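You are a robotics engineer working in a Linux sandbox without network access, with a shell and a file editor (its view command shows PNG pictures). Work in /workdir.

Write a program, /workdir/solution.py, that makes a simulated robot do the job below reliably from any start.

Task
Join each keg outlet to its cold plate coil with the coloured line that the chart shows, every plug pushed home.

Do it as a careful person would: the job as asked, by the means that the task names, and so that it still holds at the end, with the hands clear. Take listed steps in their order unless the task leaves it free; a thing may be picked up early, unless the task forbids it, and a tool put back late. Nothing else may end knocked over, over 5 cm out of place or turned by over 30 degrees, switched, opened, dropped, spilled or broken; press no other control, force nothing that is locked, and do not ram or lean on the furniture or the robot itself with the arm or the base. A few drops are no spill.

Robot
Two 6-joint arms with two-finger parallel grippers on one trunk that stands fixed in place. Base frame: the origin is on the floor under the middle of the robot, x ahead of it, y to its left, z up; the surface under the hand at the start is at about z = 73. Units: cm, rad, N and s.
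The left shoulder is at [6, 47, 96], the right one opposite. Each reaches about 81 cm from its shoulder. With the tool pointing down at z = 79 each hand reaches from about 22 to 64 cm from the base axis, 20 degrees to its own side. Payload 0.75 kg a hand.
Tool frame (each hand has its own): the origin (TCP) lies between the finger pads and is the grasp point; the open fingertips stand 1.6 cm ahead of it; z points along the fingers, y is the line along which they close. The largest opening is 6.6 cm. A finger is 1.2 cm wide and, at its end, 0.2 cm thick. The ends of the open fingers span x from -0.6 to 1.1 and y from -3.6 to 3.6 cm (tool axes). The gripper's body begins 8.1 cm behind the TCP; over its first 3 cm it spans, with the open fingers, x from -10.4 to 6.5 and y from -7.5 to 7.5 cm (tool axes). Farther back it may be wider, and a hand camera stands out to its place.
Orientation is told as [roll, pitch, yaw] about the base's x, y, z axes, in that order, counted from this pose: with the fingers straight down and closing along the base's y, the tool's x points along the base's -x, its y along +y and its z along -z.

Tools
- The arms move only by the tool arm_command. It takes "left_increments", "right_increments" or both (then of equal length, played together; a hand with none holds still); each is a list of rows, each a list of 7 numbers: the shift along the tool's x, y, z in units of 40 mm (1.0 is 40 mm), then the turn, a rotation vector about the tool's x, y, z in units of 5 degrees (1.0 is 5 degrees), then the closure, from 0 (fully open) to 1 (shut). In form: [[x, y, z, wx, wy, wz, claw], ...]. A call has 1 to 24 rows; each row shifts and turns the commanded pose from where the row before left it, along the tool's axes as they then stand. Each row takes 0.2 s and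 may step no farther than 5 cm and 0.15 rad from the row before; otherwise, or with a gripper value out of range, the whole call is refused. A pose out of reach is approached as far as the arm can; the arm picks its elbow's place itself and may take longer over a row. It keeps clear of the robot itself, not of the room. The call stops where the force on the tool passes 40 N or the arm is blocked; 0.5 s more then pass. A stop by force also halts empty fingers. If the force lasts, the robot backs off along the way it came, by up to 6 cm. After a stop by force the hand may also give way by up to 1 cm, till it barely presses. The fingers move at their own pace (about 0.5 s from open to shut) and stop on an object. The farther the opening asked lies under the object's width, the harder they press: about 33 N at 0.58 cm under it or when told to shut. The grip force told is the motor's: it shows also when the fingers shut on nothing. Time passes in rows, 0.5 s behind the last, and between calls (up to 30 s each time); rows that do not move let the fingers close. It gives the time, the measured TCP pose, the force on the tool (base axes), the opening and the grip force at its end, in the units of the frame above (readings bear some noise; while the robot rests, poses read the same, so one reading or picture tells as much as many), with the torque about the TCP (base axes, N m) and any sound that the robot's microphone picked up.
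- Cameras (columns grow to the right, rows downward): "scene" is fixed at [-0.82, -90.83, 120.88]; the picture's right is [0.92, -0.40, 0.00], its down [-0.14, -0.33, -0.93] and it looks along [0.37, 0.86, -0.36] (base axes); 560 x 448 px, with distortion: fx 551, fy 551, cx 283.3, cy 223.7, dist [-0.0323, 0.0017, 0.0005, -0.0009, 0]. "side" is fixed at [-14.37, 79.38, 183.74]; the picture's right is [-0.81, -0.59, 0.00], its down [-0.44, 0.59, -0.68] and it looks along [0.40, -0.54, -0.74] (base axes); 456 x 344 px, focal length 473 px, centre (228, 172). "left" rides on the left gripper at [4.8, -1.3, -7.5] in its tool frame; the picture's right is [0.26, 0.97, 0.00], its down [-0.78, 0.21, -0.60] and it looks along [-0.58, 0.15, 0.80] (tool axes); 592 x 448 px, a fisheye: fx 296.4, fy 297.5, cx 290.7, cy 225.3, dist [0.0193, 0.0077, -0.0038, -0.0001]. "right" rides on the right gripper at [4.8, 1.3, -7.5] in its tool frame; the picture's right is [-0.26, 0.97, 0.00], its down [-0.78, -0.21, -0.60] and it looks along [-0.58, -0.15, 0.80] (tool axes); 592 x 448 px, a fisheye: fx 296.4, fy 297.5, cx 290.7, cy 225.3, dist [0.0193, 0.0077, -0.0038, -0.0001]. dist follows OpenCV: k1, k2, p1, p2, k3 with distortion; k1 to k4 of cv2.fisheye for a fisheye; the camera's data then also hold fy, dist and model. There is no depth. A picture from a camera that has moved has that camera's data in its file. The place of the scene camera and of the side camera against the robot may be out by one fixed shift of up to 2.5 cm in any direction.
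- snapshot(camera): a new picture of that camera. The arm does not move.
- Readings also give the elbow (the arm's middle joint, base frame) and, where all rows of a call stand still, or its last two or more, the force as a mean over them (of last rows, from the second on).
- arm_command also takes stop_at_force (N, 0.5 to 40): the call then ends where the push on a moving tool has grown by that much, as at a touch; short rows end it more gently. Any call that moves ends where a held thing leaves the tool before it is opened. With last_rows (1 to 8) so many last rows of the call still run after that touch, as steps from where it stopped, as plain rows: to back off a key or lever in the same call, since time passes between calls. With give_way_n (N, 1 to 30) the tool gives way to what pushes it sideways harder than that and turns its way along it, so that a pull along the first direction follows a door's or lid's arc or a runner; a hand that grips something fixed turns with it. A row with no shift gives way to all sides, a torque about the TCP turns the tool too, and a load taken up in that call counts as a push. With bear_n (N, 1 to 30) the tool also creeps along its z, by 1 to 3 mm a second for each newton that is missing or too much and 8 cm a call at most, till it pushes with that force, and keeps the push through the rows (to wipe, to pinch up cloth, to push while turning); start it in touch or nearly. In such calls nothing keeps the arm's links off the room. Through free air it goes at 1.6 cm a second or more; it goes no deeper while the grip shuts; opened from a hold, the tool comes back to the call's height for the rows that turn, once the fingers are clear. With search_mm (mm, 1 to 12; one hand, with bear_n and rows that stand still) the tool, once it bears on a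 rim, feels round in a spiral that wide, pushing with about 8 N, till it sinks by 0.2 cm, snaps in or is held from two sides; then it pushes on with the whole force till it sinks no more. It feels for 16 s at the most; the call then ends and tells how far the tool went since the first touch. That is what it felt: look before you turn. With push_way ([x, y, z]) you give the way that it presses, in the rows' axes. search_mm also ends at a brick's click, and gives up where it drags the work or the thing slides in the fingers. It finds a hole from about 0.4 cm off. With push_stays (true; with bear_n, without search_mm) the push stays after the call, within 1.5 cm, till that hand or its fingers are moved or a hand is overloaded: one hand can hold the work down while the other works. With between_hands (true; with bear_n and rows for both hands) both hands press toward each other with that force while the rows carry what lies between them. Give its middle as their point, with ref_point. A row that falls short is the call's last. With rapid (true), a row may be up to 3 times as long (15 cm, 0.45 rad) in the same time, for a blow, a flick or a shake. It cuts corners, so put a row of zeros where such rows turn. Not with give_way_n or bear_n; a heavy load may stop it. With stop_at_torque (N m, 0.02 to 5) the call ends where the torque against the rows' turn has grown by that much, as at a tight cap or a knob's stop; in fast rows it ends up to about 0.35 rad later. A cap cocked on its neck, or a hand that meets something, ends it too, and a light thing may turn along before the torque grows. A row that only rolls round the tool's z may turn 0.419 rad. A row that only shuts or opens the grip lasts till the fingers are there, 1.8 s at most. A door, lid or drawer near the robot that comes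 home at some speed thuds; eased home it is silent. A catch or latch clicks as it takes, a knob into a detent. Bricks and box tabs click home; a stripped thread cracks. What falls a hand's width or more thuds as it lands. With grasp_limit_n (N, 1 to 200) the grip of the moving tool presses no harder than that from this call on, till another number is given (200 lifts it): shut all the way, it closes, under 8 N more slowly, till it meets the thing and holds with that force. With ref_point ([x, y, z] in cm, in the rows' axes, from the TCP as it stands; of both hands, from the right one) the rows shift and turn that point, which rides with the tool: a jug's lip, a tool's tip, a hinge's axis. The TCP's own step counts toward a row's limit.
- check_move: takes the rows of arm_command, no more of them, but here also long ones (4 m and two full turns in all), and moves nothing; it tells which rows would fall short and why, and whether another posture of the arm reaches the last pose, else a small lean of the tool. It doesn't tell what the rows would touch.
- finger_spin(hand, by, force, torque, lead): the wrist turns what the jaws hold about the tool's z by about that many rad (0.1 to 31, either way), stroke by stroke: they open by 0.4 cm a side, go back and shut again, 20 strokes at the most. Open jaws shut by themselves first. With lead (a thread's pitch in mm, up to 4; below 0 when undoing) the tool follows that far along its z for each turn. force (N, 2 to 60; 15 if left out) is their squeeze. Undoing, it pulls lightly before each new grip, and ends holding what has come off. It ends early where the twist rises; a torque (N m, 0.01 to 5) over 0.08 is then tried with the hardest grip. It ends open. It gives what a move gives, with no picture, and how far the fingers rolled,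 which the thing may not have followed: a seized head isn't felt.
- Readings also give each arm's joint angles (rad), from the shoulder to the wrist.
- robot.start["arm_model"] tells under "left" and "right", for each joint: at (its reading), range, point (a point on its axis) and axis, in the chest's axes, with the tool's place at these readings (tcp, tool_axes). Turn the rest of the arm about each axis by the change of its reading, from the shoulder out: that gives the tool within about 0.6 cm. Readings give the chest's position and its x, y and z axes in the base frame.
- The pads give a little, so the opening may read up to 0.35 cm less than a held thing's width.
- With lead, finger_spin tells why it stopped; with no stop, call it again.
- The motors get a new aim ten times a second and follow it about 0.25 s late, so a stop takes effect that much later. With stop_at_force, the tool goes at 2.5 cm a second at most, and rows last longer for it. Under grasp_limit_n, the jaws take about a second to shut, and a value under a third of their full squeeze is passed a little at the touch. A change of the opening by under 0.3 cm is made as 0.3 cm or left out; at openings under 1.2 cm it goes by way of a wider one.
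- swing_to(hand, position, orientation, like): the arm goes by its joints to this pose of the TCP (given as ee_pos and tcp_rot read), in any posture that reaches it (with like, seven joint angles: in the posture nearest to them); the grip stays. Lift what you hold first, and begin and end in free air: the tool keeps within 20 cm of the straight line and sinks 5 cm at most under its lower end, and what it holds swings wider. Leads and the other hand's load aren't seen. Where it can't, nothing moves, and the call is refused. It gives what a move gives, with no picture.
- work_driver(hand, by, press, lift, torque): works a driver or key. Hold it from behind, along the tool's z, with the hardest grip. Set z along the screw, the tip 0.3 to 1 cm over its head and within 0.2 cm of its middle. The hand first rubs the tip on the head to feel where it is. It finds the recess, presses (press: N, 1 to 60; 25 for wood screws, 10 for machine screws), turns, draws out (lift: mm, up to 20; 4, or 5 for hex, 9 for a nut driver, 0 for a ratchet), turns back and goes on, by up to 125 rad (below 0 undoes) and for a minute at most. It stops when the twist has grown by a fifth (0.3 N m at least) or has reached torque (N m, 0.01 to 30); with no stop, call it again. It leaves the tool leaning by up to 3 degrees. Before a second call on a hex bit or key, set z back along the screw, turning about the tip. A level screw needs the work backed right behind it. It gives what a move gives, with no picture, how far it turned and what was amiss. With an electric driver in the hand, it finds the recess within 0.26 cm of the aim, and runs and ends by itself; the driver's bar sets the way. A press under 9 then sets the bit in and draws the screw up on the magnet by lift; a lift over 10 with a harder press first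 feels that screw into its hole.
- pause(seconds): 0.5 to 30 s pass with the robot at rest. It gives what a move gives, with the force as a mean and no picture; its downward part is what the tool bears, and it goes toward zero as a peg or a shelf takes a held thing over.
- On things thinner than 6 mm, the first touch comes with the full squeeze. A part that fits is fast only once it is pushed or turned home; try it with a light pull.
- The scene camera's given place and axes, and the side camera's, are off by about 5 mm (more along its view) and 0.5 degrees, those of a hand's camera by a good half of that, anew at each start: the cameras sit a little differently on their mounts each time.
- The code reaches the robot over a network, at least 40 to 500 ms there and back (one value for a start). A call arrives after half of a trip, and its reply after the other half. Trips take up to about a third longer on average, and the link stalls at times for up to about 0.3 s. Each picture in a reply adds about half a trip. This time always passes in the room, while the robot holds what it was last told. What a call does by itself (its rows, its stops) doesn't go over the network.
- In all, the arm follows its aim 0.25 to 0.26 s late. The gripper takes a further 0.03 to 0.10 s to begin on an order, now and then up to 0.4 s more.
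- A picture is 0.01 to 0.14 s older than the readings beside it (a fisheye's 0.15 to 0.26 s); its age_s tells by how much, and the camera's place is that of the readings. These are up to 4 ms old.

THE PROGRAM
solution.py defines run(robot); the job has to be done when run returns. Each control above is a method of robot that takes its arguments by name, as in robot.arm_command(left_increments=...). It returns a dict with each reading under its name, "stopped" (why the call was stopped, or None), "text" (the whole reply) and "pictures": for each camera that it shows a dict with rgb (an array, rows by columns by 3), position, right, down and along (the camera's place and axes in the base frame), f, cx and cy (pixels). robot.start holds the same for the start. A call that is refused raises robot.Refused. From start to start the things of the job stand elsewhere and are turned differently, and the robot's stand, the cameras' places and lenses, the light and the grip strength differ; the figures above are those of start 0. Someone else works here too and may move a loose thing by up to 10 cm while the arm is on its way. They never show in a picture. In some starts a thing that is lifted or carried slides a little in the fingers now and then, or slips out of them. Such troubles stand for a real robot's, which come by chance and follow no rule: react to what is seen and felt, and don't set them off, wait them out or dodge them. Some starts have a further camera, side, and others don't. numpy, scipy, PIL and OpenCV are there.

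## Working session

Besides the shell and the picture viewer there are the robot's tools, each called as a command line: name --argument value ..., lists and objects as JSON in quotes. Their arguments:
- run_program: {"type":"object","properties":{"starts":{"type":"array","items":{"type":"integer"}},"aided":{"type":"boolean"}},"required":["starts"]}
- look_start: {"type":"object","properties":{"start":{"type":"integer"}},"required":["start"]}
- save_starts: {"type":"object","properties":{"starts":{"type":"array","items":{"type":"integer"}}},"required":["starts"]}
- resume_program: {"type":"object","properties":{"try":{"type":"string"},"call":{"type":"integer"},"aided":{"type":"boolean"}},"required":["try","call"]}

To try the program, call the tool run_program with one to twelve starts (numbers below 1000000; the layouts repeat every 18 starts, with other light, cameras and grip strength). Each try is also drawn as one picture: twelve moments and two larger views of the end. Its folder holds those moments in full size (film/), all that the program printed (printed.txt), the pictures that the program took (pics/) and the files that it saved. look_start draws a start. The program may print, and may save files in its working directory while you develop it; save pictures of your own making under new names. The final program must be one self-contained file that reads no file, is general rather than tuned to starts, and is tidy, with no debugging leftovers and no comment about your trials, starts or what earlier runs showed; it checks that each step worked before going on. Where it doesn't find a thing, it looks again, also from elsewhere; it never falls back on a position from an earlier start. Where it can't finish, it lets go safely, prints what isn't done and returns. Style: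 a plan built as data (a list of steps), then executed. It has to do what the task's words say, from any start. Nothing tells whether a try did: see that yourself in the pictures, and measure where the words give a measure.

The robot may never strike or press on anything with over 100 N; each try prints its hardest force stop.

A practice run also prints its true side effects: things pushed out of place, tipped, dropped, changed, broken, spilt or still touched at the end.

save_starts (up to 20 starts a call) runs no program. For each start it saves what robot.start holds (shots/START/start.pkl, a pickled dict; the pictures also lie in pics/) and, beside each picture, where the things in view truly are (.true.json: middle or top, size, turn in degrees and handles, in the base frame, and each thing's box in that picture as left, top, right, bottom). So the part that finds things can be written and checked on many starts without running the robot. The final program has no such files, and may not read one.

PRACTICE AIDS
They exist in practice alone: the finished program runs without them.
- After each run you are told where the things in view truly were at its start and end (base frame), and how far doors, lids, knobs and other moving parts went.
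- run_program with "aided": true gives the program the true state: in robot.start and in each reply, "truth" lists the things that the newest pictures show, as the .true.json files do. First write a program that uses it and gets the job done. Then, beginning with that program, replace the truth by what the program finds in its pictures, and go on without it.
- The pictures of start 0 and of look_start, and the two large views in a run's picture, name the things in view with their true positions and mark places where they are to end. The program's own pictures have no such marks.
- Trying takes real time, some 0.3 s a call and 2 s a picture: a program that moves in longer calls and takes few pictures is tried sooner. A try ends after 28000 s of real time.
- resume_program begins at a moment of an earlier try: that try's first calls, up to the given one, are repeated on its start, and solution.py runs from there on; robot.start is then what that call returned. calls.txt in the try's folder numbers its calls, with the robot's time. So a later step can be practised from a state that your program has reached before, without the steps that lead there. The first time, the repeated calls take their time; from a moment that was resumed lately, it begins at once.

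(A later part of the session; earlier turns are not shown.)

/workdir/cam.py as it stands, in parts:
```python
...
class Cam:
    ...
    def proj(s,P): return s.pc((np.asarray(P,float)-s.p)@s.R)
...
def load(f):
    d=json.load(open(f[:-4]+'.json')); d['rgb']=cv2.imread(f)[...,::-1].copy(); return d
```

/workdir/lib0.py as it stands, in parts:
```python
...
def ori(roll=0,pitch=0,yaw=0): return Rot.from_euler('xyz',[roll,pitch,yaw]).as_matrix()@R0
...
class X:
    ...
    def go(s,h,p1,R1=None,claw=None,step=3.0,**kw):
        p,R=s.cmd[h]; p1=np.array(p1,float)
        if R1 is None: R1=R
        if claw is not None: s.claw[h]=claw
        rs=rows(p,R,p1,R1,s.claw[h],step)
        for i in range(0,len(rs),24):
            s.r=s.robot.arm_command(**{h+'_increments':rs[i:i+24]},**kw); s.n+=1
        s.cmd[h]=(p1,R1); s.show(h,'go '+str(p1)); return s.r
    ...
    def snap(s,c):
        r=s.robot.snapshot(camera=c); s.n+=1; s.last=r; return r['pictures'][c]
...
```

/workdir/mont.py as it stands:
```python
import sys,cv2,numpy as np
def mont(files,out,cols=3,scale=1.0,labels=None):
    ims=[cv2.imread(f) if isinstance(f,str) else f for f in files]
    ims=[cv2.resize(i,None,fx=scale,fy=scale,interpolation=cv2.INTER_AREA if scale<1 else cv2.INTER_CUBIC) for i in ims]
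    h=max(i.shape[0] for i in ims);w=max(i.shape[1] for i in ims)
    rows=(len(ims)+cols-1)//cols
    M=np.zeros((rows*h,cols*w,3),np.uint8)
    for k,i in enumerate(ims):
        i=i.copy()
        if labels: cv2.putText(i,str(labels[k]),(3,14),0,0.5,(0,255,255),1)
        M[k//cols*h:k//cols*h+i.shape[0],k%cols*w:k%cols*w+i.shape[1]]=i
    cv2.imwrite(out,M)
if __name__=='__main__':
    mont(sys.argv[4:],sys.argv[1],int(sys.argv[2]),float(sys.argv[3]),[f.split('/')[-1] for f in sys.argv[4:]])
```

View /workdir/v/a.png

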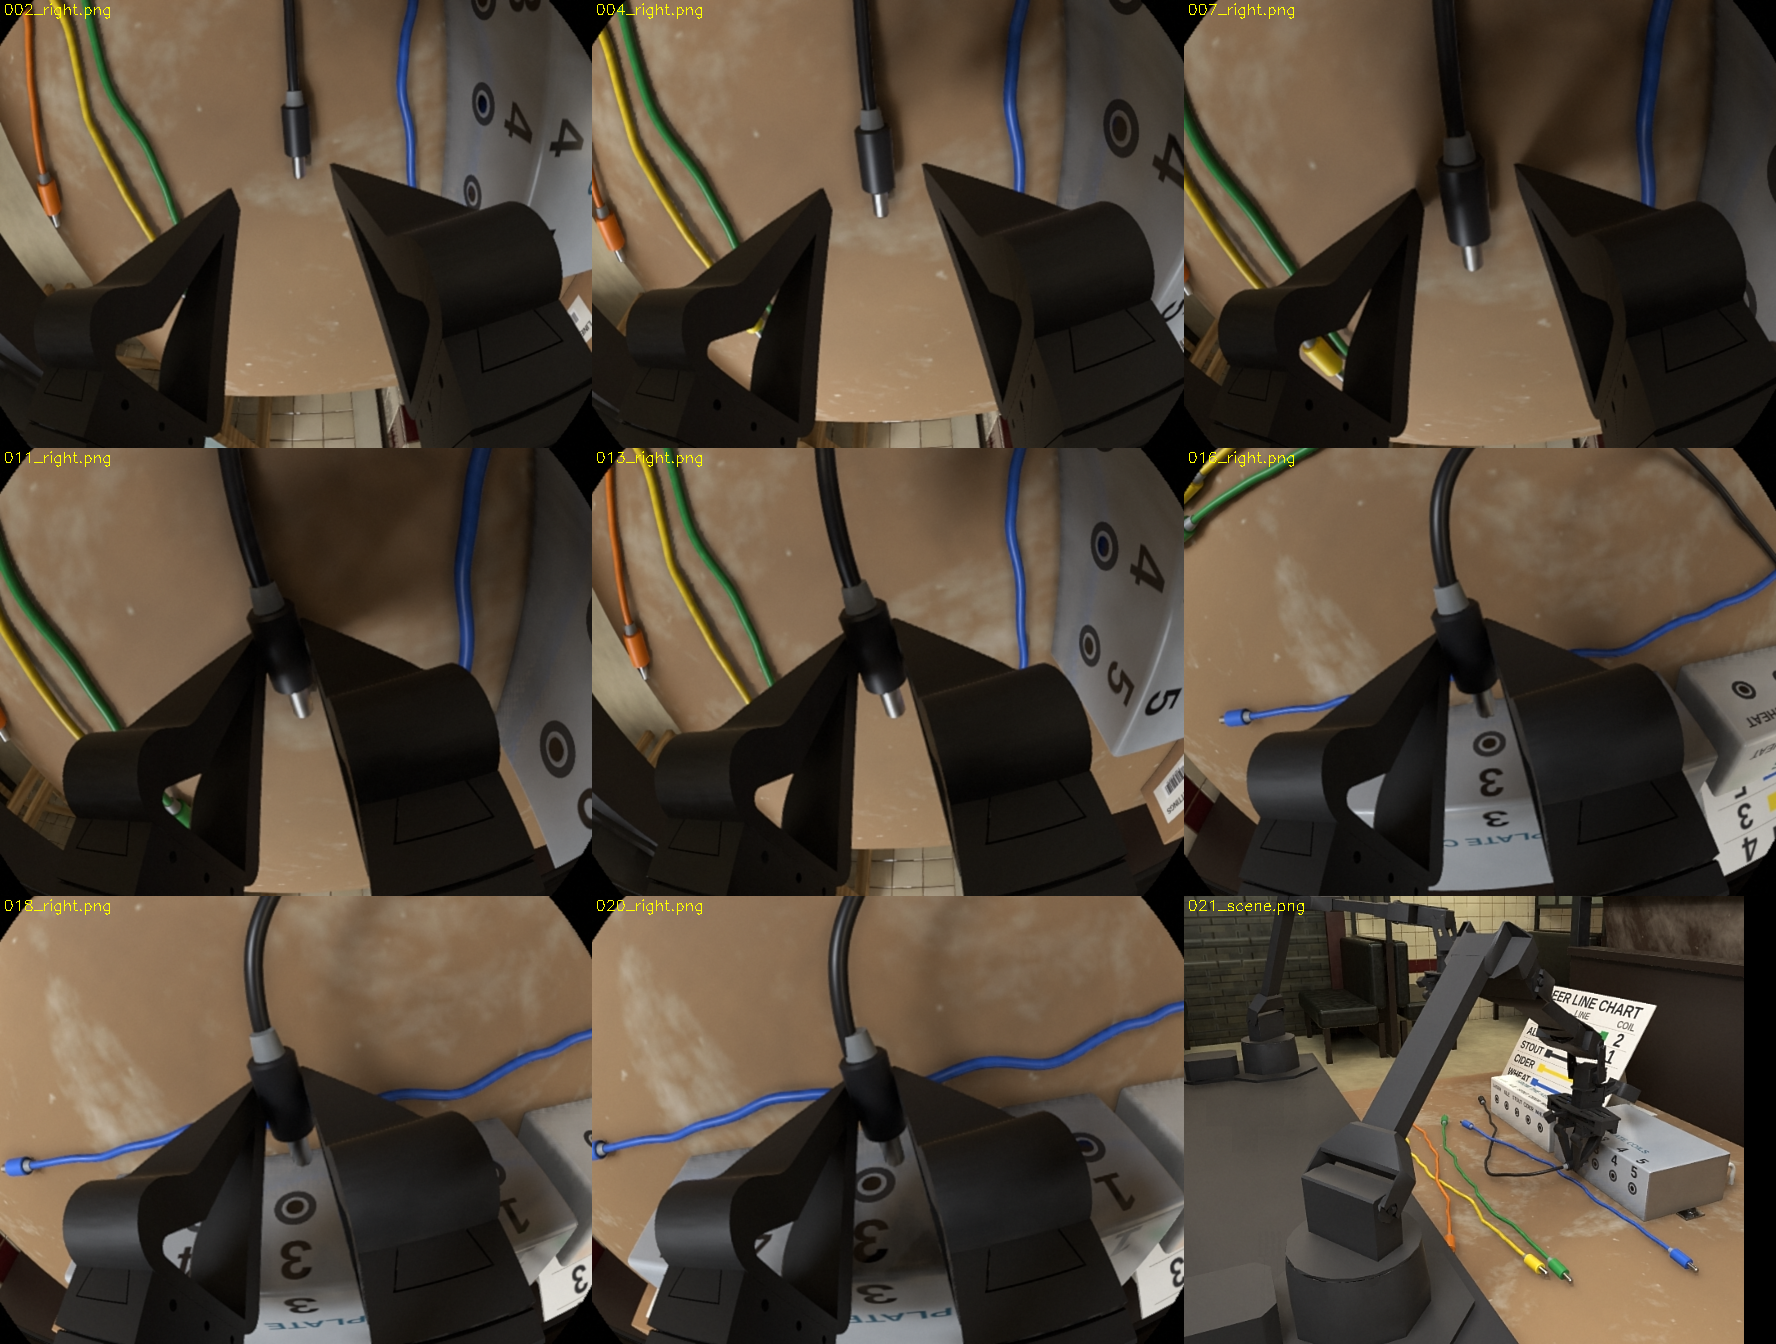

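```bash
cd /workdir; python3 -c "
from mont import *
def crop(f,x,y,w=130,g=1):
    i=cv2.imread(f)[y:y+w,x:x+w]; return (255*(i/255.)**g).astype(np.uint8)
mont([crop('runs/002_start0/pics/006_left.png',320,55),crop('runs/002_start0/pics/006_left.png',170,190),crop('runs/002_start0/pics/026_right.png',240,210),
crop('runs/003_start0/pics/013_right.png',210,120,160,.6)[::,::],crop('runs/003_start0/pics/020_right.png',210,170,160,.6),crop('runs/003_start0/pics/007_right.png',200,120,160,.6)],'v/a.png',3,3.5)
"
```

```text
(no output)
```

View /workdir/v/a.png

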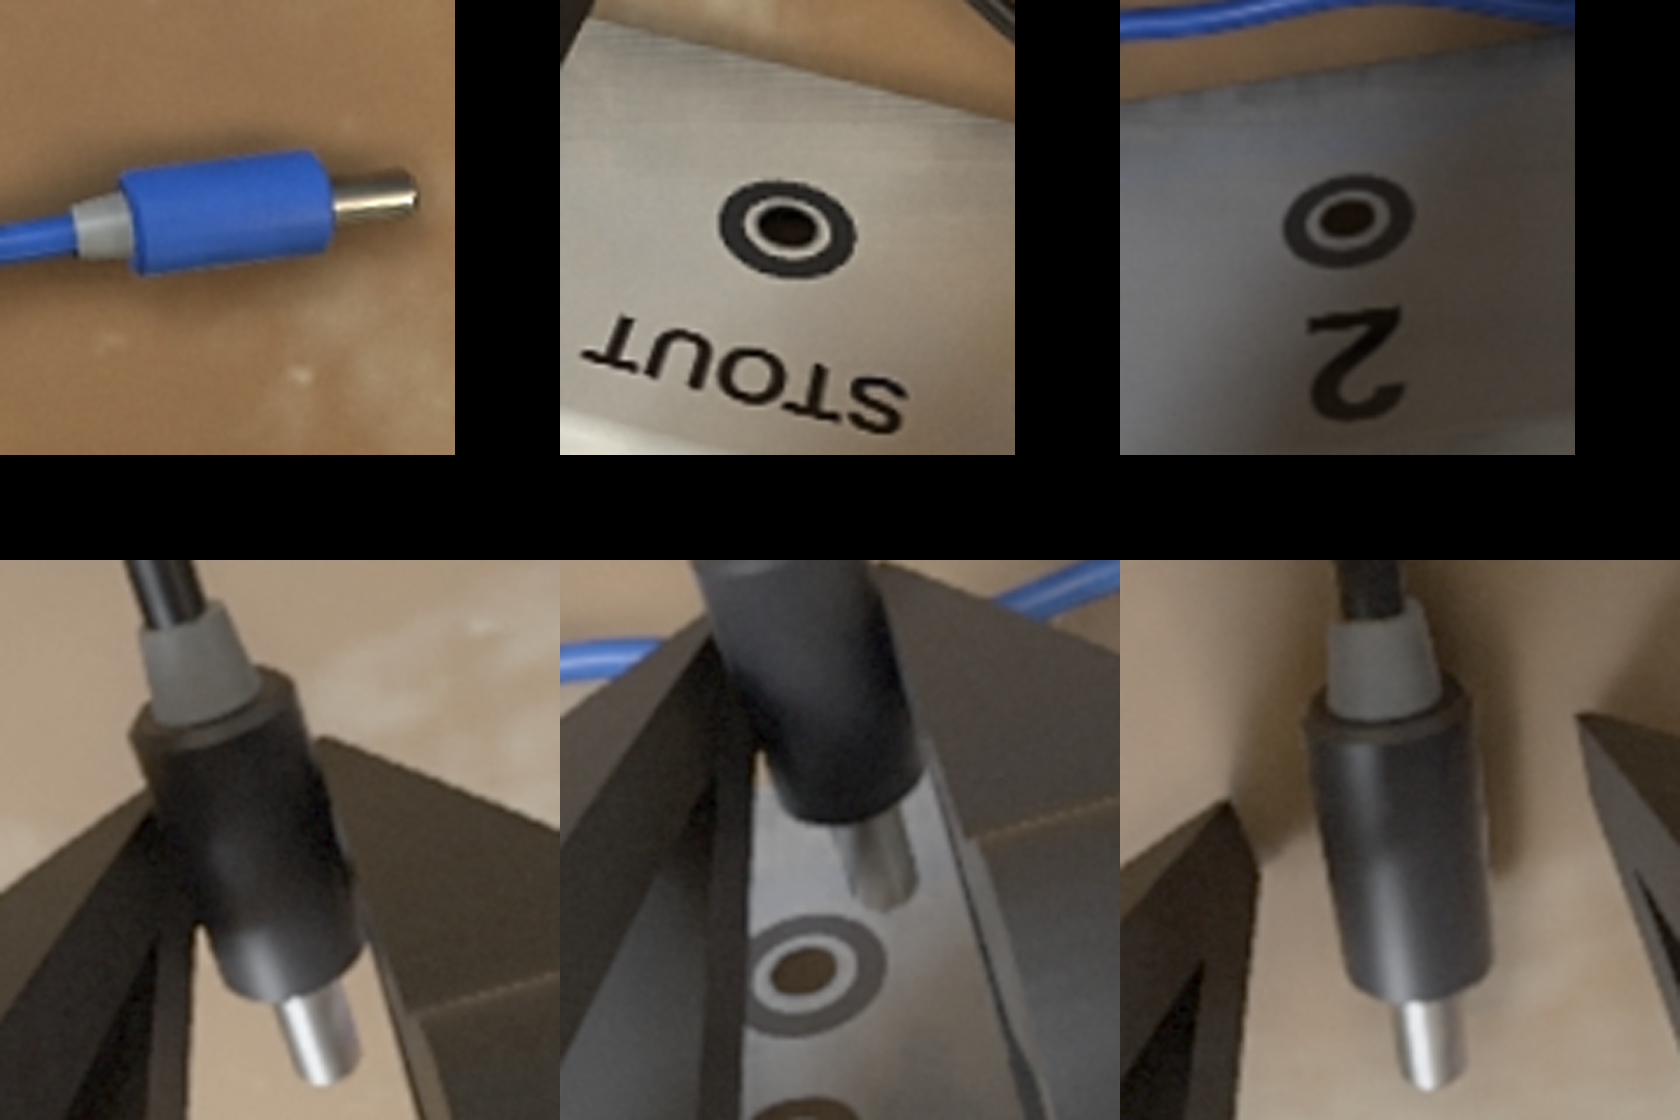

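```bash
cd /workdir; cat lib0.py - > solution.py <<'E'
def run(robot):
    x=X(robot); log=[]
    T=robot.start['truth']
    d=np.radians
    def shot(h,tag):
        p=x.snap(h); log.append(dict(tag=tag,h=h,pic=p,r={k:v for k,v in x.r.items() if k not in('pictures','truth')},truth=T))
    x.go('right',[32,-30,104],ori())
    for h,s,yb in(('left',1,12),('right',-1,-15)):
        x.go(h,[28,s*26,106],ori(pitch=d(-15)),step=4.5); shot(h,'over')
        x.go(h,[38,s*24,102],ori(yaw=s*np.pi/2),step=4.5); shot(h,'over90')
        x.go(h,[42,yb,92],ori(pitch=d(-45)),step=4.5); shot(h,'box')
        if h=='left':
            x.go(h,[46,22,106],ori(pitch=d(-60)),step=4.5); shot(h,'chart')
        x.go(h,[44,yb,90],ori(),step=4.5); shot(h,'box0')
        P=[t for t in T if 'plug' in t['name'] and t['centre'][1]*s>0]
        P.sort(key=lambda t:t['centre'][0])
        for t in P[:4]:
            c=np.array(t['centre'])
            x.go(h,c+[0,0,11],ori(yaw=s*np.pi/2),claw=0.5,step=4.5); shot(h,'hover '+t['name'])
        x.go(h,[32,s*36,104],ori(),claw=0,step=4.5)
    pickle.dump(dict(log=log,model=robot.start['arm_model']),open('log.pkl','wb'))
E
```

```text
(no output)
```

run_program --starts '[0,3,7]' --aided true

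```text
start 0: the program ran to its end; ended at 47 s after 37 calls; force stops 0; side effects: none; picture: runs/004_start0/film.png
truly, at the start (base frame, cm): green beer line middle [34.9, -8.5, 73.4]; green line plug middle [40.8, 21.1, 73.8], turned -23.0 degrees; green line plug middle [34.3, -38.8, 73.8], turned 180.0 degrees; orange beer line middle [30.6, 2.2, 73.5]; orange line plug middle [34.3, 32.3, 73.8], turned 178.0 degrees; orange line plug middle [22.9, -27.1, 73.8], turned -21.0 degrees; black beer line middle [48.7, 3.4, 73.4]; black line plug middle [54.9, 33.1, 73.8], turned 173.0 degrees; black line plug middle [44.2, -26.5, 73.8], turned 174.0 degrees; yellow beer line middle [29.8, -6.3, 73.4]; yellow line plug middle [29.8, 24.0, 73.9], turned -158.0 degrees; yellow line plug middle [31.9, -36.5, 73.9], turned -27.0 degrees; blue beer line middle [51.0, -13.6, 73.5]; blue line plug middle [45.0, 15.5, 73.8], turned -143.0 degrees; blue line plug middle [51.2, -43.9, 73.8], turned -1.0 degrees; line chart middle [77.6, 24.3, 86.3], turned -86.0 degrees
truly, at the end (base frame, cm): green beer line middle [34.9, -8.5, 73.4]; green line plug middle [40.8, 21.1, 73.8], turned -23.0 degrees; green line plug middle [34.3, -38.8, 73.8], turned 180.0 degrees; orange beer line middle [30.6, 2.2, 73.5]; orange line plug middle [34.3, 32.3, 73.8], turned 178.0 degrees; orange line plug middle [22.9, -27.1, 73.8], turned -21.0 degrees; black beer line middle [48.7, 3.4, 73.4]; black line plug middle [54.9, 33.1, 73.8], turned 173.0 degrees; black line plug middle [44.2, -26.5, 73.8], turned 174.0 degrees; yellow beer line middle [29.8, -6.3, 73.4]; yellow line plug middle [29.8, 24.0, 73.9], turned -158.0 degrees; yellow line plug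 middle [31.9, -36.5, 73.9], turned -27.0 degrees; blue beer line middle [51.0, -13.6, 73.5]; blue line plug middle [45.0, 15.5, 73.8], turned -143.0 degrees; blue line plug middle [51.2, -43.9, 73.8], turned -1.0 degrees
1 go [ 32. -30. 104.] 2.0 [31.99, -29.8, 103.9] [-0.002, 0.009, -0.002] F [1.8, 1.6, 0.7] w 6.61 0.0 None []
2 go [ 28.  26. 106.] 3.5 [28.14, 25.92, 105.94] [-0.007, -0.262, 0.0] F [1.7, -1.1, 1.6] w 6.61 0.0 None []
4 go [ 38.  24. 102.] 7.2 [37.69, 24.14, 102.13] [-0.004, 0.0, 1.562] F [-1.4, 1.2, -0.5] w 6.61 0.1 None []
6 go [42. 12. 92.] 10.8 [42.16, 11.97, 92.69] [-0.024, -0.791, 0.031] F [0.3, 0.3, 1.9] w 6.61 0.0 None []
8 go [ 46.  22. 106.] 12.3 [46.0, 21.79, 105.68] [0.009, -1.039, 0.002] F [1.4, -1.2, 0.2] w 6.61 0.1 None []
10 go [44. 12. 90.] 14.7 [43.72, 12.08, 90.29] [0.0, -0.01, -0.003] F [-2.3, 3.1, -1.4] w 6.61 0.0 None []
12 go [29.8 24.  84.9] 18.2 [29.83, 23.92, 84.79] [0.005, -0.005, 1.568] F [2.0, -1.5, -0.2] w 3.3 0.1 None []
14 go [34.3 32.3 84.8] 19.5 [34.27, 32.14, 84.52] [0.007, 0.0, 1.571] F [2.1, -0.4, -0.9] w 3.3 0.0 None []
16 go [40.8 21.1 84.8] 20.7 [40.54, 21.21, 85.11] [-0.002, 0.005, 1.569] F [-1.2, 1.7, 0.4] w 3.3 0.0 None []
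18 go [45.  15.5 84.8] 21.8 [44.95, 15.63, 85.04] [0.0, 0.004, 1.569] F [-2.7, 1.9, -0.2] w 3.3 0.0 None []
20 go [ 32.  36. 104.] 25.3 [32.05, 35.91, 103.92] [-0.009, -0.005, 0.005] F [2.9, -0.5, 0.2] w 6.61 0.1 None []
21 go [ 28. -26. 106.] 26.4 [28.13, -25.99, 105.92] [0.009, -0.248, -0.004] F [2.2, 2.0, 0.3] w 6.61 0.2 None []
23 go [ 38. -24. 102.] 29.9 [37.85, -24.14, 102.03] [-0.003, 0.007, -1.564] F [-2.4, -1.8, -1.0] w 6.61 0.1 None []
25 go [ 42. -15.  92.] 33.6 [42.18, -14.86, 92.47] [0.024, -0.783, -0.03] F [-0.3, 1.0, 1.4] w 6.61 0.0 None []
27 go [ 44. -15.  90.] 35.6 [43.92, -15.04, 90.17] [0.007, -0.005, 0.001] F [-2.5, -2.9, -0.6] w 6.61 0.1 None []
29 go [ 22.9 -27.1  84.8] 39.2 [23.08, -26.84, 84.76] [0.002, 0.004, -1.571] F [1.2, 2.1, -1.2] w 3.3 0.1 None []
31 go [ 31.9 -36.5  84.9] 40.6 [31.63, -36.33, 84.81] [0.003, 0.009, -1.569] F [-1.2, -0.4, 0.5] w 3.3 0.1 None []
33 go [ 34.3 -38.8  84.8] 41.5 [34.13, -38.61, 84.74] [0.0, 0.01, -1.569] F [-1.4, 0.2, 0.7] w 3.3 0.2 None []
35 go [ 44.2 -26.5  84.8] 42.9 [43.86, -26.39, 84.9] [-0.004, 0.01, -1.569] F [-1.9, -1.5, 0.8] w 3.3 0.1 None []
37 go [ 32. -36. 104.] 46.5 [31.92, -35.96, 103.55] [0.007, 0.012, -0.002] F [0.5, 1.3, 0.0] w 6.61 0.1 None []

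start 3: the program ran to its end; ended at 49 s after 37 calls; force stops 0; side effects: none; picture: runs/004_start3/film.png
truly, at the start (base frame, cm): green beer line middle [34.6, -8.4, 73.5]; green line plug middle [35.7, 21.8, 73.8], turned -1.0 degrees; green line plug middle [33.6, -38.7, 73.8], turned 179.0 degrees; orange beer line middle [26.4, -3.8, 73.4]; orange line plug middle [26.8, 26.6, 73.8], turned 179.0 degrees; orange line plug middle [26.0, -34.2, 73.8], turned 0.0 degrees; black beer line middle [35.0, 4.8, 73.7]; black line plug middle [33.0, 35.1, 73.8], turned -178.0 degrees; black line plug middle [39.0, -25.2, 73.8], turned 12.0 degrees; yellow beer line middle [30.8, -8.8, 73.4]; yellow line plug middle [31.3, 21.6, 73.8], turned 179.0 degrees; yellow line plug middle [30.3, -39.2, 73.8], turned -1.0 degrees; blue beer line middle [42.5, -7.8, 73.4]; blue line plug middle [46.1, 22.4, 73.8], turned 173.0 degrees; blue line plug middle [38.9, -38.0, 73.8], turned 173.0 degrees
truly, at the end (base frame, cm): green beer line middle [34.6, -8.4, 73.5]; green line plug middle [35.7, 21.8, 73.8], turned -1.0 degrees; green line plug middle [33.6, -38.7, 73.8], turned 179.0 degrees; orange beer line middle [26.4, -3.8, 73.4]; orange line plug middle [26.8, 26.6, 73.8], turned 179.0 degrees; orange line plug middle [26.0, -34.2, 73.8], turned 0.0 degrees; black beer line middle [35.0, 4.8, 73.7]; black line plug middle [33.0, 35.1, 73.8], turned -178.0 degrees; black line plug middle [39.0, -25.2, 73.8], turned 12.0 degrees; yellow beer line middle [30.8, -8.8, 73.4]; yellow line plug middle [31.3, 21.6, 73.8], turned 179.0 degrees; yellow line plug middle [30.3, -39.2, 73.8], turned -1.0 degrees; blue beer line middle [42.5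, -7.8, 73.4]; blue line plug middle [46.1, 22.4, 73.8], turned 173.0 degrees; blue line plug middle [38.9, -38.0, 73.8], turned 173.0 degrees
1 go [ 32. -30. 104.] 1.5 [32.14, -29.87, 103.74] [-0.004, 0.01, 0.0] F [2.1, 0.9, -0.5] w 6.59 0.1 None []
2 go [ 28.  26. 106.] 3.0 [27.89, 25.7, 105.83] [-0.003, -0.255, 0.002] F [1.9, -1.5, 0.6] w 6.59 0.0 None []
4 go [ 38.  24. 102.] 6.6 [37.65, 24.16, 102.01] [-0.003, 0.005, 1.566] F [-2.2, 1.5, -0.5] w 6.59 0.1 None []
6 go [42. 12. 92.] 10.5 [42.16, 11.95, 92.58] [-0.023, -0.791, 0.03] F [-0.3, -0.2, 2.0] w 6.59 0.0 None []
8 go [ 46.  22. 106.] 12.2 [45.87, 21.81, 105.54] [-0.002, -1.035, 0.007] F [2.0, -2.9, 0.6] w 6.59 0.1 None []
10 go [44. 12. 90.] 14.8 [43.82, 12.03, 90.18] [0.0, -0.009, -0.005] F [-2.7, 2.2, -1.0] w 6.59 0.1 None []
12 go [26.8 26.6 84.8] 18.5 [27.0, 26.48, 84.72] [-0.002, 0.003, 1.573] F [1.9, -1.5, -0.2] w 3.3 0.1 None []
14 go [31.3 21.6 84.8] 19.7 [31.11, 21.81, 84.93] [-0.007, 0.01, 1.572] F [-1.5, 1.7, -0.1] w 3.3 0.0 None []
16 go [33.  35.1 84.8] 21.3 [33.04, 34.91, 84.56] [0.002, 0.007, 1.571] F [1.8, -1.1, -0.2] w 3.3 0.1 None []
18 go [35.7 21.8 84.8] 23.0 [35.45, 21.91, 84.96] [-0.005, 0.01, 1.571] F [-1.9, 0.8, -0.1] w 3.3 0.0 None []
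20 go [ 32.  36. 104.] 26.6 [31.78, 36.03, 103.35] [-0.003, 0.012, 0.002] F [-0.5, 0.3, -1.1] w 6.59 0.1 None []
21 go [ 28. -26. 106.] 28.1 [28.08, -25.96, 105.85] [-0.003, -0.258, 0.002] F [1.6, 2.3, 2.1] w 6.59 0.1 None []
23 go [ 38. -24. 102.] 31.7 [37.77, -24.09, 102.14] [0.005, -0.002, -1.564] F [-0.8, -1.5, -1.7] w 6.59 0.1 None []
25 go [ 42. -15.  92.] 35.5 [42.24, -15.01, 92.64] [0.021, -0.789, -0.028] F [0.9, 0.6, 1.4] w 6.59 0.0 None []
27 go [ 44. -15.  90.] 37.8 [44.03, -14.96, 90.22] [0.002, -0.009, 0.004] F [-1.9, -1.3, 0.4] w 6.59 0.0 None []
29 go [ 26.  -34.2  84.8] 41.4 [26.15, -34.01, 84.74] [-0.003, 0.002, -1.564] F [1.3, 1.2, -0.3] w 3.3 0.0 None []
31 go [ 30.3 -39.2  84.8] 42.6 [30.19, -39.03, 84.92] [0.005, 0.009, -1.571] F [-1.5, -0.1, 0.6] w 3.3 0.1 None []
33 go [ 33.6 -38.7  84.8] 43.7 [33.41, -38.47, 84.91] [0.003, 0.011, -1.571] F [-0.7, -0.4, -0.2] w 3.3 0.1 None []
35 go [ 38.9 -38.   84.8] 44.9 [38.8, -37.77, 84.99] [0.002, 0.011, -1.571] F [-1.6, -0.8, 0.4] w 3.3 0.1 None []
37 go [ 32. -36. 104.] 48.6 [31.86, -36.0, 103.36] [0.0, 0.007, -0.007] F [0.0, -0.2, -1.6] w 6.59 0.1 None []

start 7: the program ran to its end; ended at 50 s after 37 calls; force stops 0; side effects: none; picture: runs/004_start7/film.png
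truly, at the start (base frame, cm): green beer line middle [34.2, 12.6, 73.4]; green line plug middle [34.3, 42.7, 73.8], turned -173.0 degrees; green line plug middle [32.2, -17.5, 73.8], turned 180.0 degrees; orange beer line middle [25.2, 3.2, 73.4]; orange line plug middle [23.8, 33.6, 73.8], turned -178.0 degrees; orange line plug middle [26.6, -27.1, 73.8], turned 3.0 degrees; black beer line middle [48.8, 14.5, 73.5]; black line plug middle [46.3, 44.8, 73.8], turned -176.0 degrees; black line plug middle [51.3, -15.8, 73.8], turned 3.0 degrees; yellow beer line middle [36.5, -6.2, 73.5]; yellow line plug middle [26.7, 21.9, 73.8], turned 28.0 degrees; yellow line plug middle [37.9, -36.2, 73.8], turned 174.0 degrees; blue beer line middle [48.8, 2.5, 73.6]; blue line plug middle [45.8, 32.6, 73.8], turned 6.0 degrees; blue line plug middle [51.0, -27.8, 73.8], turned -175.0 degrees; line chart middle [77.6, 28.7, 86.3], turned -90.0 degrees
truly, at the end (base frame, cm): green beer line middle [34.2, 12.6, 73.4]; green line plug middle [34.3, 42.7, 73.8], turned -173.0 degrees; green line plug middle [32.2, -17.5, 73.8], turned 180.0 degrees; orange beer line middle [25.2, 3.2, 73.4]; orange line plug middle [23.8, 33.6, 73.8], turned -178.0 degrees; orange line plug middle [26.6, -27.1, 73.8], turned 3.0 degrees; black beer line middle [48.8, 14.5, 73.5]; black line plug middle [46.3, 44.8, 73.8], turned -176.0 degrees; black line plug middle [51.3, -15.8, 73.8], turned 3.0 degrees; yellow beer line middle [36.5, -6.2, 73.5]; yellow line plug middle [26.7, 21.9, 73.8], turned 28.0 degrees; yellow line plug middle [37.9, -36.2, 73.8], turned 174.0 degrees; blue beer line middle [48.8, 2.5, 73.6]; blue line plug middle [45.8, 32.6, 73.8], turned 6.0 degrees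; blue line plug middle [51.0, -27.8, 73.8], turned -175.0 degrees
1 go [ 32. -30. 104.] 2.2 [32.07, -29.83, 103.83] [0.007, 0.0, 0.0] F [2.2, 1.1, -0.5] w 6.6 0.1 None []
2 go [ 28.  26. 106.] 3.4 [28.28, 25.84, 105.99] [-0.002, -0.258, 0.0] F [0.3, -2.2, 0.6] w 6.6 0.1 None []
4 go [ 38.  24. 102.] 7.0 [37.93, 24.09, 102.07] [-0.005, -0.004, 1.564] F [-1.7, 1.4, -0.7] w 6.6 0.1 None []
6 go [42. 12. 92.] 10.9 [42.21, 12.05, 92.39] [-0.005, -0.792, 0.014] F [0.9, 0.5, 0.7] w 6.6 0.1 None []
8 go [ 46.  22. 106.] 12.5 [46.28, 21.67, 105.45] [0.019, -1.041, -0.009] F [2.1, -1.5, 0.5] w 6.6 0.1 None []
10 go [44. 12. 90.] 15.2 [43.92, 12.09, 90.09] [0.009, -0.007, -0.002] F [-2.3, 2.1, -0.8] w 6.6 0.1 None []
12 go [23.8 33.6 84.8] 18.8 [23.91, 33.41, 84.94] [-0.002, -0.004, 1.562] F [0.6, -1.0, -0.2] w 3.3 0.0 None []
14 go [26.7 21.9 84.8] 20.2 [26.63, 22.16, 85.01] [-0.007, 0.0, 1.571] F [-1.7, 1.2, -0.7] w 3.3 0.0 None []
16 go [34.3 42.7 84.8] 22.0 [33.89, 42.4, 84.84] [0.0, 0.003, 1.573] F [-1.0, 0.6, -0.6] w 3.3 0.2 None []
18 go [45.8 32.6 84.8] 23.6 [45.64, 32.46, 85.08] [-0.002, 0.005, 1.569] F [-1.8, 1.1, 0.0] w 3.3 0.1 None []
20 go [ 32.  36. 104.] 27.2 [32.07, 36.03, 103.42] [0.0, 0.007, 0.005] F [0.4, -0.9, -1.1] w 6.6 0.0 None []
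21 go [ 28. -26. 106.] 28.5 [27.89, -25.91, 105.93] [0.005, -0.255, -0.004] F [1.1, 1.8, 0.8] w 6.6 0.0 None []
23 go [ 38. -24. 102.] 32.1 [37.77, -24.11, 102.02] [0.0, 0.008, -1.567] F [-2.2, -1.1, -1.2] w 6.6 0.0 None []
25 go [ 42. -15.  92.] 36.1 [42.37, -15.0, 92.63] [0.023, -0.794, -0.026] F [-0.3, 0.2, 1.5] w 6.6 0.1 None []
27 go [ 44. -15.  90.] 38.3 [43.88, -15.04, 90.15] [0.003, -0.004, -0.002] F [-2.6, -1.4, -0.2] w 6.6 0.1 None []
29 go [ 26.6 -27.1  84.8] 41.9 [26.79, -26.94, 84.71] [0.002, 0.005, -1.575] F [2.0, 0.4, -0.2] w 3.3 0.1 None []
31 go [ 32.2 -17.5  84.8] 43.3 [32.13, -17.76, 85.05] [0.009, 0.01, -1.574] F [-1.5, -2.7, -0.2] w 3.3 0.2 None []
33 go [ 37.9 -36.2  84.8] 45.1 [37.69, -36.16, 84.29] [-0.005, 0.011, -1.572] F [2.9, 0.7, -0.5] w 3.3 0.0 None []
35 go [ 51.  -27.8  84.8] 46.7 [50.71, -27.84, 84.98] [-0.002, 0.012, -1.573] F [-2.2, -0.9, 0.7] w 3.3 0.1 None []
37 go [ 32. -36. 104.] 50.3 [32.18, -35.89, 103.8] [0.014, -0.002, -0.003] F [2.1, 0.6, 1.2] w 6.6 0.1 None []
```

```bash
cd /workdir; ls runs/004_start7; python3 -c "
from mont import *
import pickle
L=pickle.load(open('runs/004_start7/log.pkl','rb'))['log']
k=[0,1,2,3,4,8,9,10,11]
mont([L[i]['pic']['rgb'][...,::-1] for i in k],'v/a.png',3,1,[L[i]['h']+' '+L[i]['tag'] for i in k])
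"
```

```text
calls.txt
film
film.png
log.pkl
pics
printed.txt
solution.py
```

View /workdir/v/a.png

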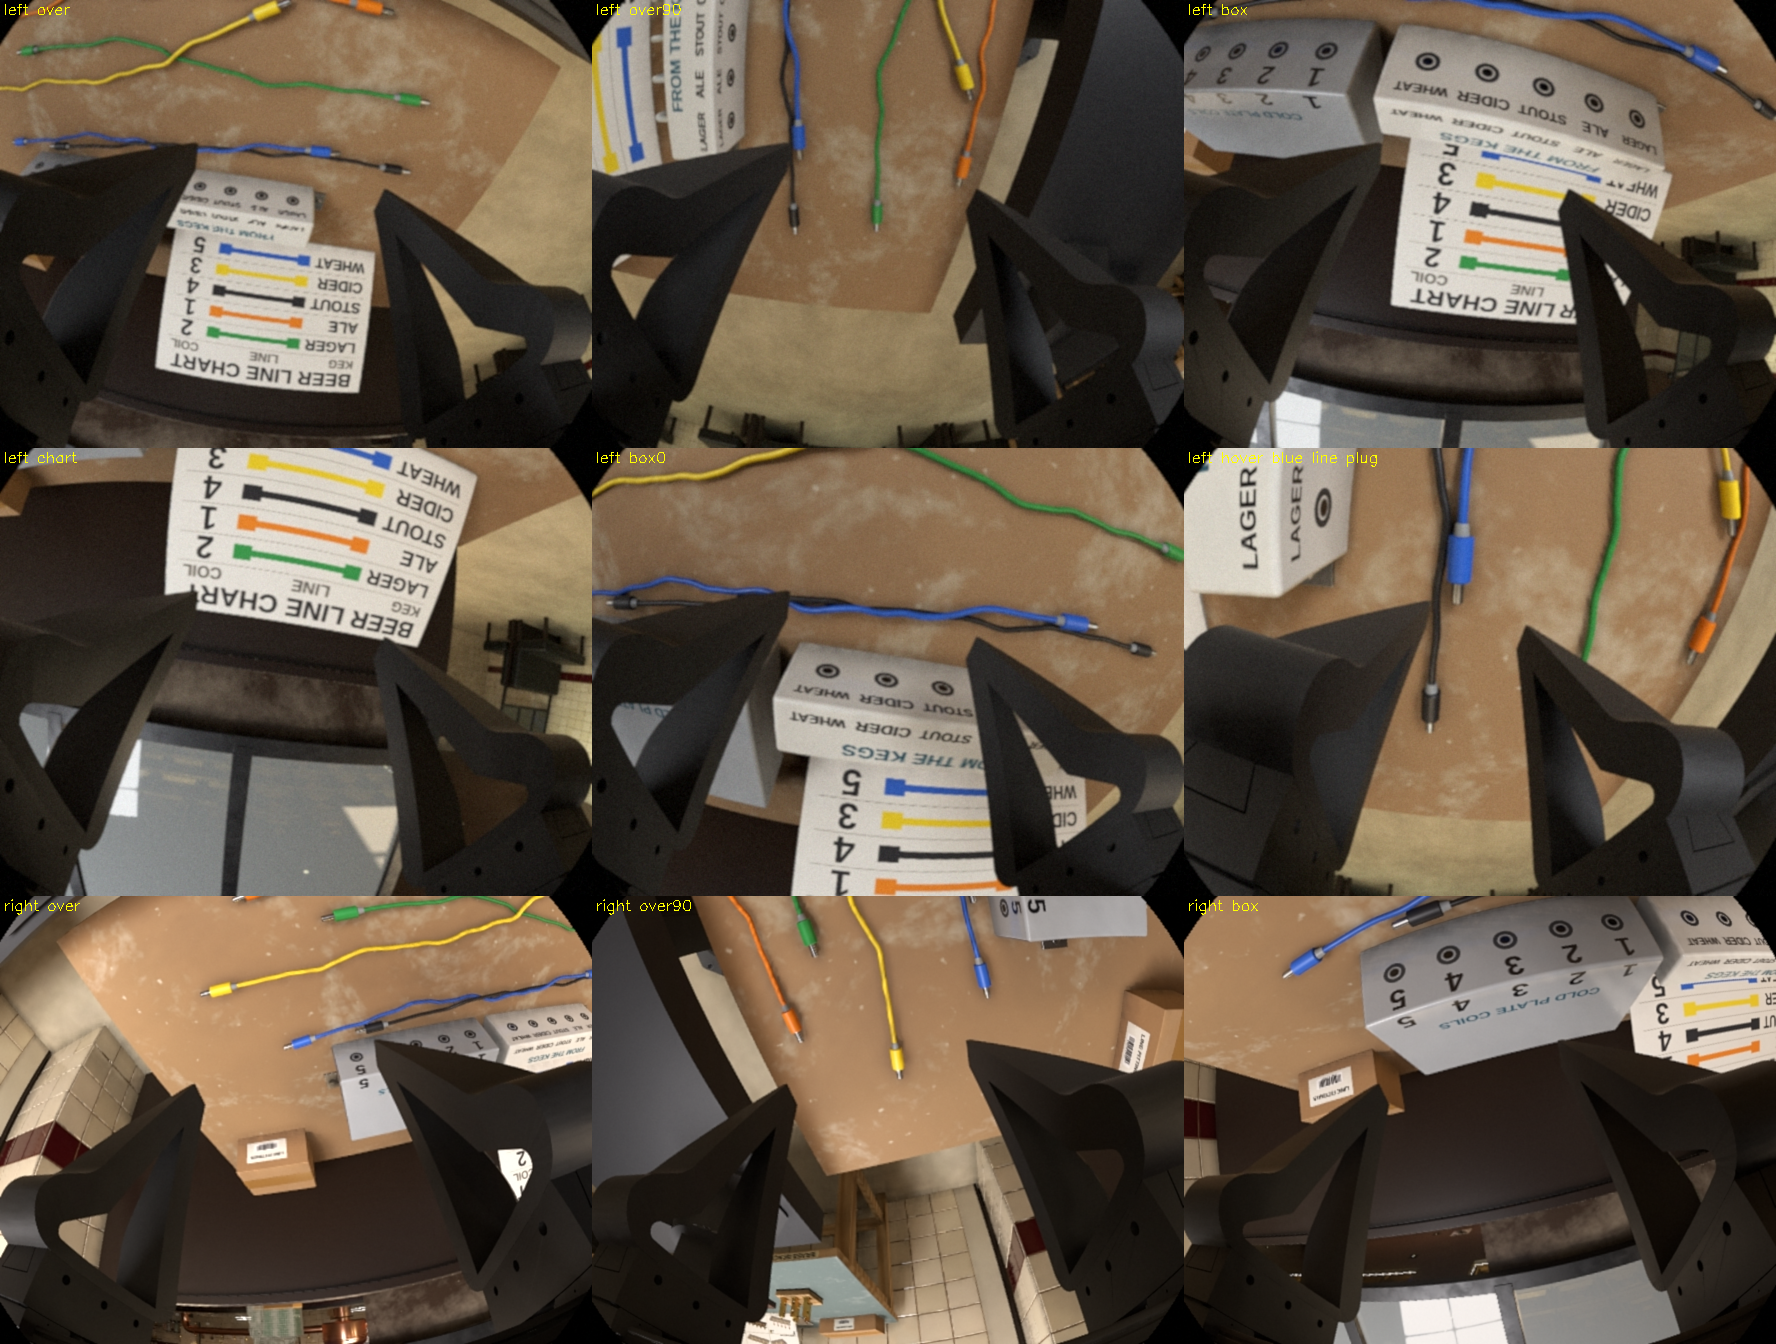

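```bash
cd /workdir; cat > t_ring.py <<'E'
from cam import *
import pickle,sys
from scipy.optimize import least_squares
from mont import mont
def sample(img,uv):
    uv=np.asarray(uv,np.float32); sh=uv.shape[:-1]
    m=uv.reshape(-1,sh[-1],2)
    o=cv2.remap(img,m[...,0],m[...,1],cv2.INTER_LINEAR,borderMode=cv2.BORDER_REPLICATE)
    return o.reshape(sh+img.shape[2:])
def tmpl(r,px):
    n=int(r*1.3/px); g=np.arange(-n,n+1)*px; d=np.hypot(*np.meshgrid(g,g))/r
    t=1-((d<0.42)|((d>0.63)&(d<1))).astype(np.float32)
    return cv2.GaussianBlur(t,(0,0),0.09*r/px)
def rings(c):
    g=np.log(c.rgb.astype(np.float32).mean(2)+12)
    px=0.1; ys=np.arange(45,-45,-px); zs=np.arange(88,66,-px)
    Y,Z=np.meshgrid(ys,zs); P=np.stack([np.full_like(Y,56),Y,Z],-1)
    uv=c.proj(P); V=sample(g,uv)
    best=np.zeros_like(V)
    for r in (0.8,0.9,1.0,1.1):
        t=tmpl(r,px); n=len(t)//2
        s=cv2.matchTemplate(V,t,cv2.TM_CCOEFF_NORMED); best[n:-n,n:-n]=np.maximum(best[n:-n,n:-n],s)
    pk=np.argwhere((best==cv2.dilate(best,np.ones((15,15))))&(best>0.62))
    return [(P[i,j],best[i,j]) for i,j in sorted(pk,key=lambda p:p[1])],V
if __name__=='__main__':
  ims=[]
  for s in (0,3,7):
    for L in pickle.load(open(f'runs/004_start{s}/log.pkl','rb'))['log']:
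        if L['tag'] in('box',):
            c=Cam(L['pic']); R,V=rings(c)
            print(s,L['h'],L['tag'],[(round(p[1],1),round(p[2],1),round(float(v),2)) for p,v in R].__repr__().replace('np.float64',''))
            ims.append(cv2.cvtColor(np.clip(np.exp(V),0,255).astype(np.uint8),cv2.COLOR_GRAY2BGR))
  mont(ims,'v/a.png',2,1)
E
python3 t_ring.py
```

```text
0 left box [((26.6), (67.7), 0.69), ((22.1), (84.8), 0.68), ((20.1), (77.5), 0.93), ((14.7), (77.3), 0.92), ((9.4), (77.2), 0.93), ((4.0), (77.0), 0.89), ((-1.3), (76.8), 0.94), ((-11.0), (76.4), 0.93), ((-13.6), (78.6), 0.68), ((-16.4), (76.2), 0.93)]
0 right box [((14.1), (77.3), 0.91), ((8.5), (77.1), 0.92), ((2.9), (76.8), 0.9), ((-7.2), (76.3), 0.9), ((-12.8), (76.1), 0.88), ((-18.3), (75.8), 0.9), ((-18.4), (79.0), 0.63), ((-23.9), (75.5), 0.92), ((-29.4), (75.3), 0.9)]
3 left box [((35.6), (70.0), 0.65), ((17.8), (73.7), 0.76), ((16.2), (85.3), 0.77), ((11.8), (74.0), 0.72), ((6.2), (85.8), 0.72), ((5.7), (74.3), 0.69), ((-0.5), (74.5), 0.66), ((-6.7), (74.8), 0.64)]
3 right box [((16.8), (75.0), 0.91), ((11.3), (75.0), 0.91), ((7.5), (85.4), 0.69), ((5.8), (74.9), 0.89), ((0.3), (74.9), 0.89), ((-1.7), (85.3), 0.73), ((-9.8), (74.9), 0.87), ((-15.5), (74.9), 0.85), ((-21.2), (78.2), 0.62), ((-21.3), (74.9), 0.84), ((-27.1), (74.9), 0.82), ((-33.0), (74.8), 0.82)]
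7 left box [((29.5), (75.7), 0.92), ((23.9), (76.1), 0.92), ((18.3), (76.4), 0.89), ((14.5), (87.0), 0.72), ((12.8), (76.8), 0.9), ((7.3), (77.1), 0.91), ((-2.4), (77.8), 0.92), ((-7.8), (78.1), 0.94), ((-13.1), (81.5), 0.71), ((-13.1), (78.5), 0.91), ((-18.3), (78.8), 0.9)]
7 right box [((14.7), (75.1), 0.9), ((12.2), (85.5), 0.62), ((9.4), (75.1), 0.92), ((3.5), (85.6), 0.68), ((-0.1), (75.0), 0.87), ((-5.6), (75.0), 0.88), ((-11.0), (78.2), 0.62), ((-11.0), (74.9), 0.88), ((-16.6), (74.9), 0.88), ((-22.2), (74.8), 0.87)]
```

View /workdir/v/a.png

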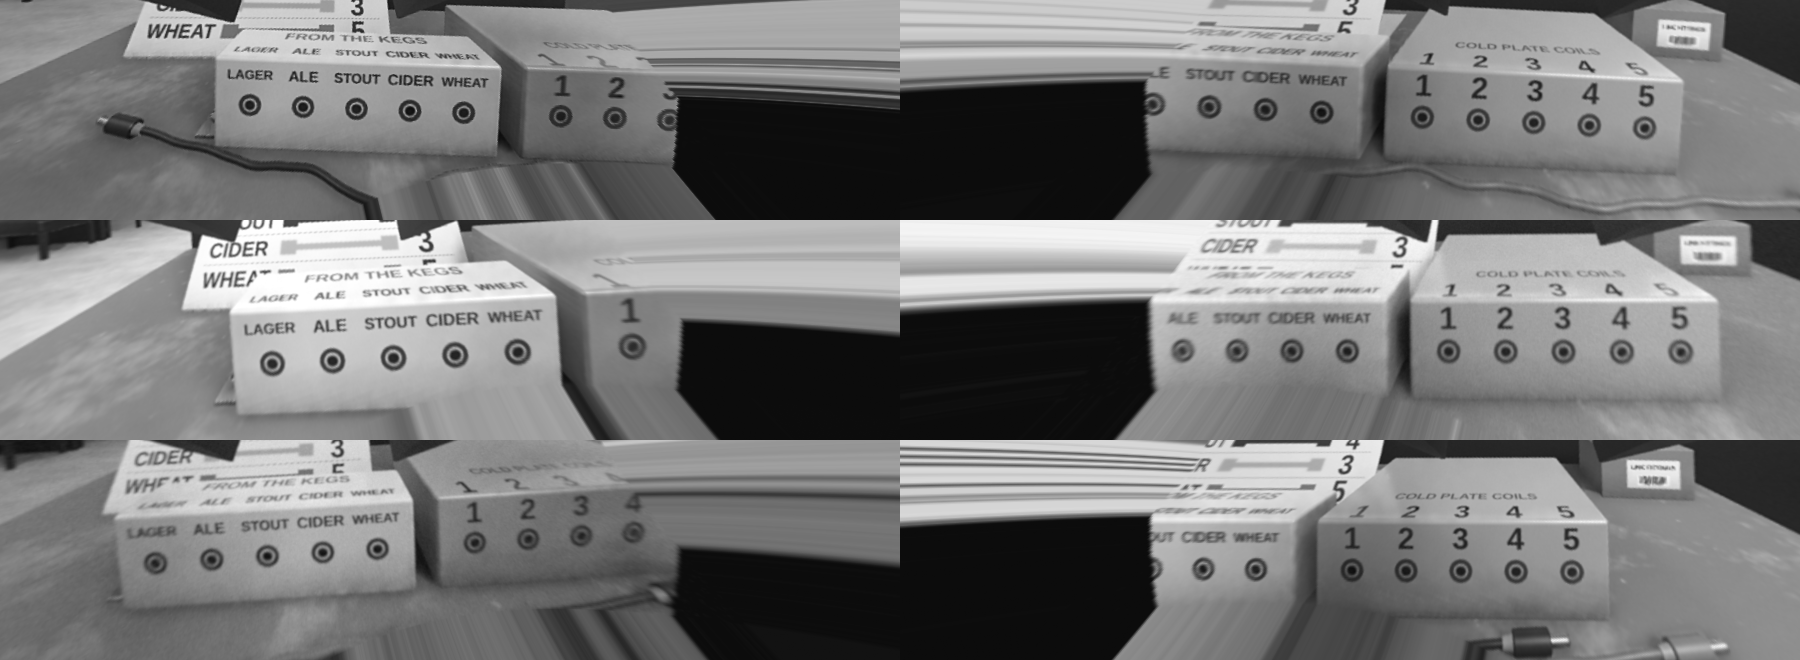

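```bash
cd /workdir; cat > t_col.py <<'E'
from cam import *
from t_ring import sample
D={}
for i in range(18):
  for h in ('left','right'):
    c=Cam(load(f'shots/{i}/pics/000_{h}.png')); im=c.rgb.astype(np.float32)
    X,Y=np.meshgrid(np.arange(24,48,1.),np.arange(-40,40,1.)); uv=c.proj(np.stack([X,Y,X*0+73],-1)).reshape(-1,2)
    uv=uv[(uv[:,0]>40)&(uv[:,0]<550)&(uv[:,1]>5)&(uv[:,1]<140)]
    tab=np.median(sample(im,uv),0); D.setdefault('table',[]).append(np.r_[tab,np.log(tab[0]/tab[1]),np.log(tab[2]/tab[1]),0])
    for t in json.load(open(f'shots/{i}/pics/000_{h}.true.json'))['things']:
        if 'plug' in t['name'] and 'box' in t:
            b=t['box']; u=int((b[0]+b[2])/2); v=int((b[1]+b[3])/2)
            if min(b)<3 or b[2]>588 or v>140 or b[2]-b[0]<28: continue
            p=np.median(im[v-2:v+3,u-3:u+4].reshape(-1,3),0); q=np.log((p+8)/(tab+8))
            D.setdefault(t['name'],[]).append(np.r_[p,q[0]-q[1],q[2]-q[1],q.mean()])
for k,v in D.items():
    v=np.array(v); print(k,len(v)); print(np.percentile(v,[0,10,50,90,100],axis=0).round(2))
E
python3 t_col.py
```

```text
table 36
[[117.78  94.15  67.22   0.2   -0.44   0.  ]
 [132.12 102.73  72.89   0.22  -0.36   0.  ]
 [153.54 118.56  84.52   0.25  -0.33   0.  ]
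 [180.16 141.22 103.66   0.3   -0.3    0.  ]
 [240.44 179.49 125.39   0.34  -0.25   0.  ]]
green line plug 28
[[ 52.   122.    58.    -1.04  -0.38  -0.33]
 [ 60.5  134.4   62.1   -0.98  -0.36  -0.23]
 [ 79.5  158.    90.5   -0.88  -0.27  -0.13]
 [105.3  181.3  109.    -0.76  -0.12   0.06]
 [119.   196.   123.    -0.73  -0.1    0.13]]
orange line plug 32
[[188.   104.    28.    -0.12  -0.85  -0.14]
 [209.2  115.4   37.1    0.13  -0.75  -0.06]
 [246.   144.5   66.     0.26  -0.45   0.08]
 [255.   169.9   92.7    0.35  -0.27   0.27]
 [255.   216.   107.     0.36  -0.13   0.3 ]]
yellow line plug 37
[[199.   166.    30.    -0.28  -1.32   0.06]
 [213.8  180.8   37.2   -0.22  -1.12   0.12]
 [246.   217.    69.    -0.12  -0.74   0.24]
 [255.   245.2  105.2   -0.07  -0.42   0.4 ]
 [255.   255.   160.    -0.05  -0.11   0.49]]
blue line plug 18
[[ 52.    88.   167.    -0.7    0.77  -0.14]
 [ 66.4   96.7  173.8   -0.65   0.8   -0.09]
 [ 81.5  115.   207.    -0.58   0.84   0.02]
 [ 99.9  135.4  232.9   -0.52   0.89   0.19]
 [115.   145.   236.    -0.49   0.9    0.25]]
black line plug 9
[[ 43.    38.    37.    -0.2    0.17  -0.86]
 [ 53.4   46.    42.6   -0.18   0.2   -0.78]
 [ 67.    60.    55.    -0.15   0.24  -0.62]
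 [ 84.8   75.2   69.4   -0.12   0.31  -0.4 ]
 [112.    96.    83.    -0.12   0.33  -0.29]]
```

```bash
cd /workdir; python3 -c "
from mont import *
ims=[]
for f in ['runs/002_start0/pics/030_right.png','runs/003_start0/pics/013_right.png']:
    i=cv2.imread(f); i=(255*np.clip(i/150.,0,1)**.6).astype(np.uint8); i=cv2.resize(i,None,fx=2,fy=2,interpolation=cv2.INTER_CUBIC)
    for x in range(0,592,50): cv2.line(i,(2*x,0),(2*x,896),(0,255,255),1); cv2.putText(i,str(x),(2*x+2,260),0,.45,(0,0,255),1)
    for y in range(0,448,50): cv2.line(i,(0,2*y),(1184,2*y),(0,255,255),1); cv2.putText(i,str(y),(2,2*y-2),0,.45,(0,0,255),1)
    ims.append(i[240:])
mont(ims,'v/a.png',1,1)
"
```

```text
(no output)
```

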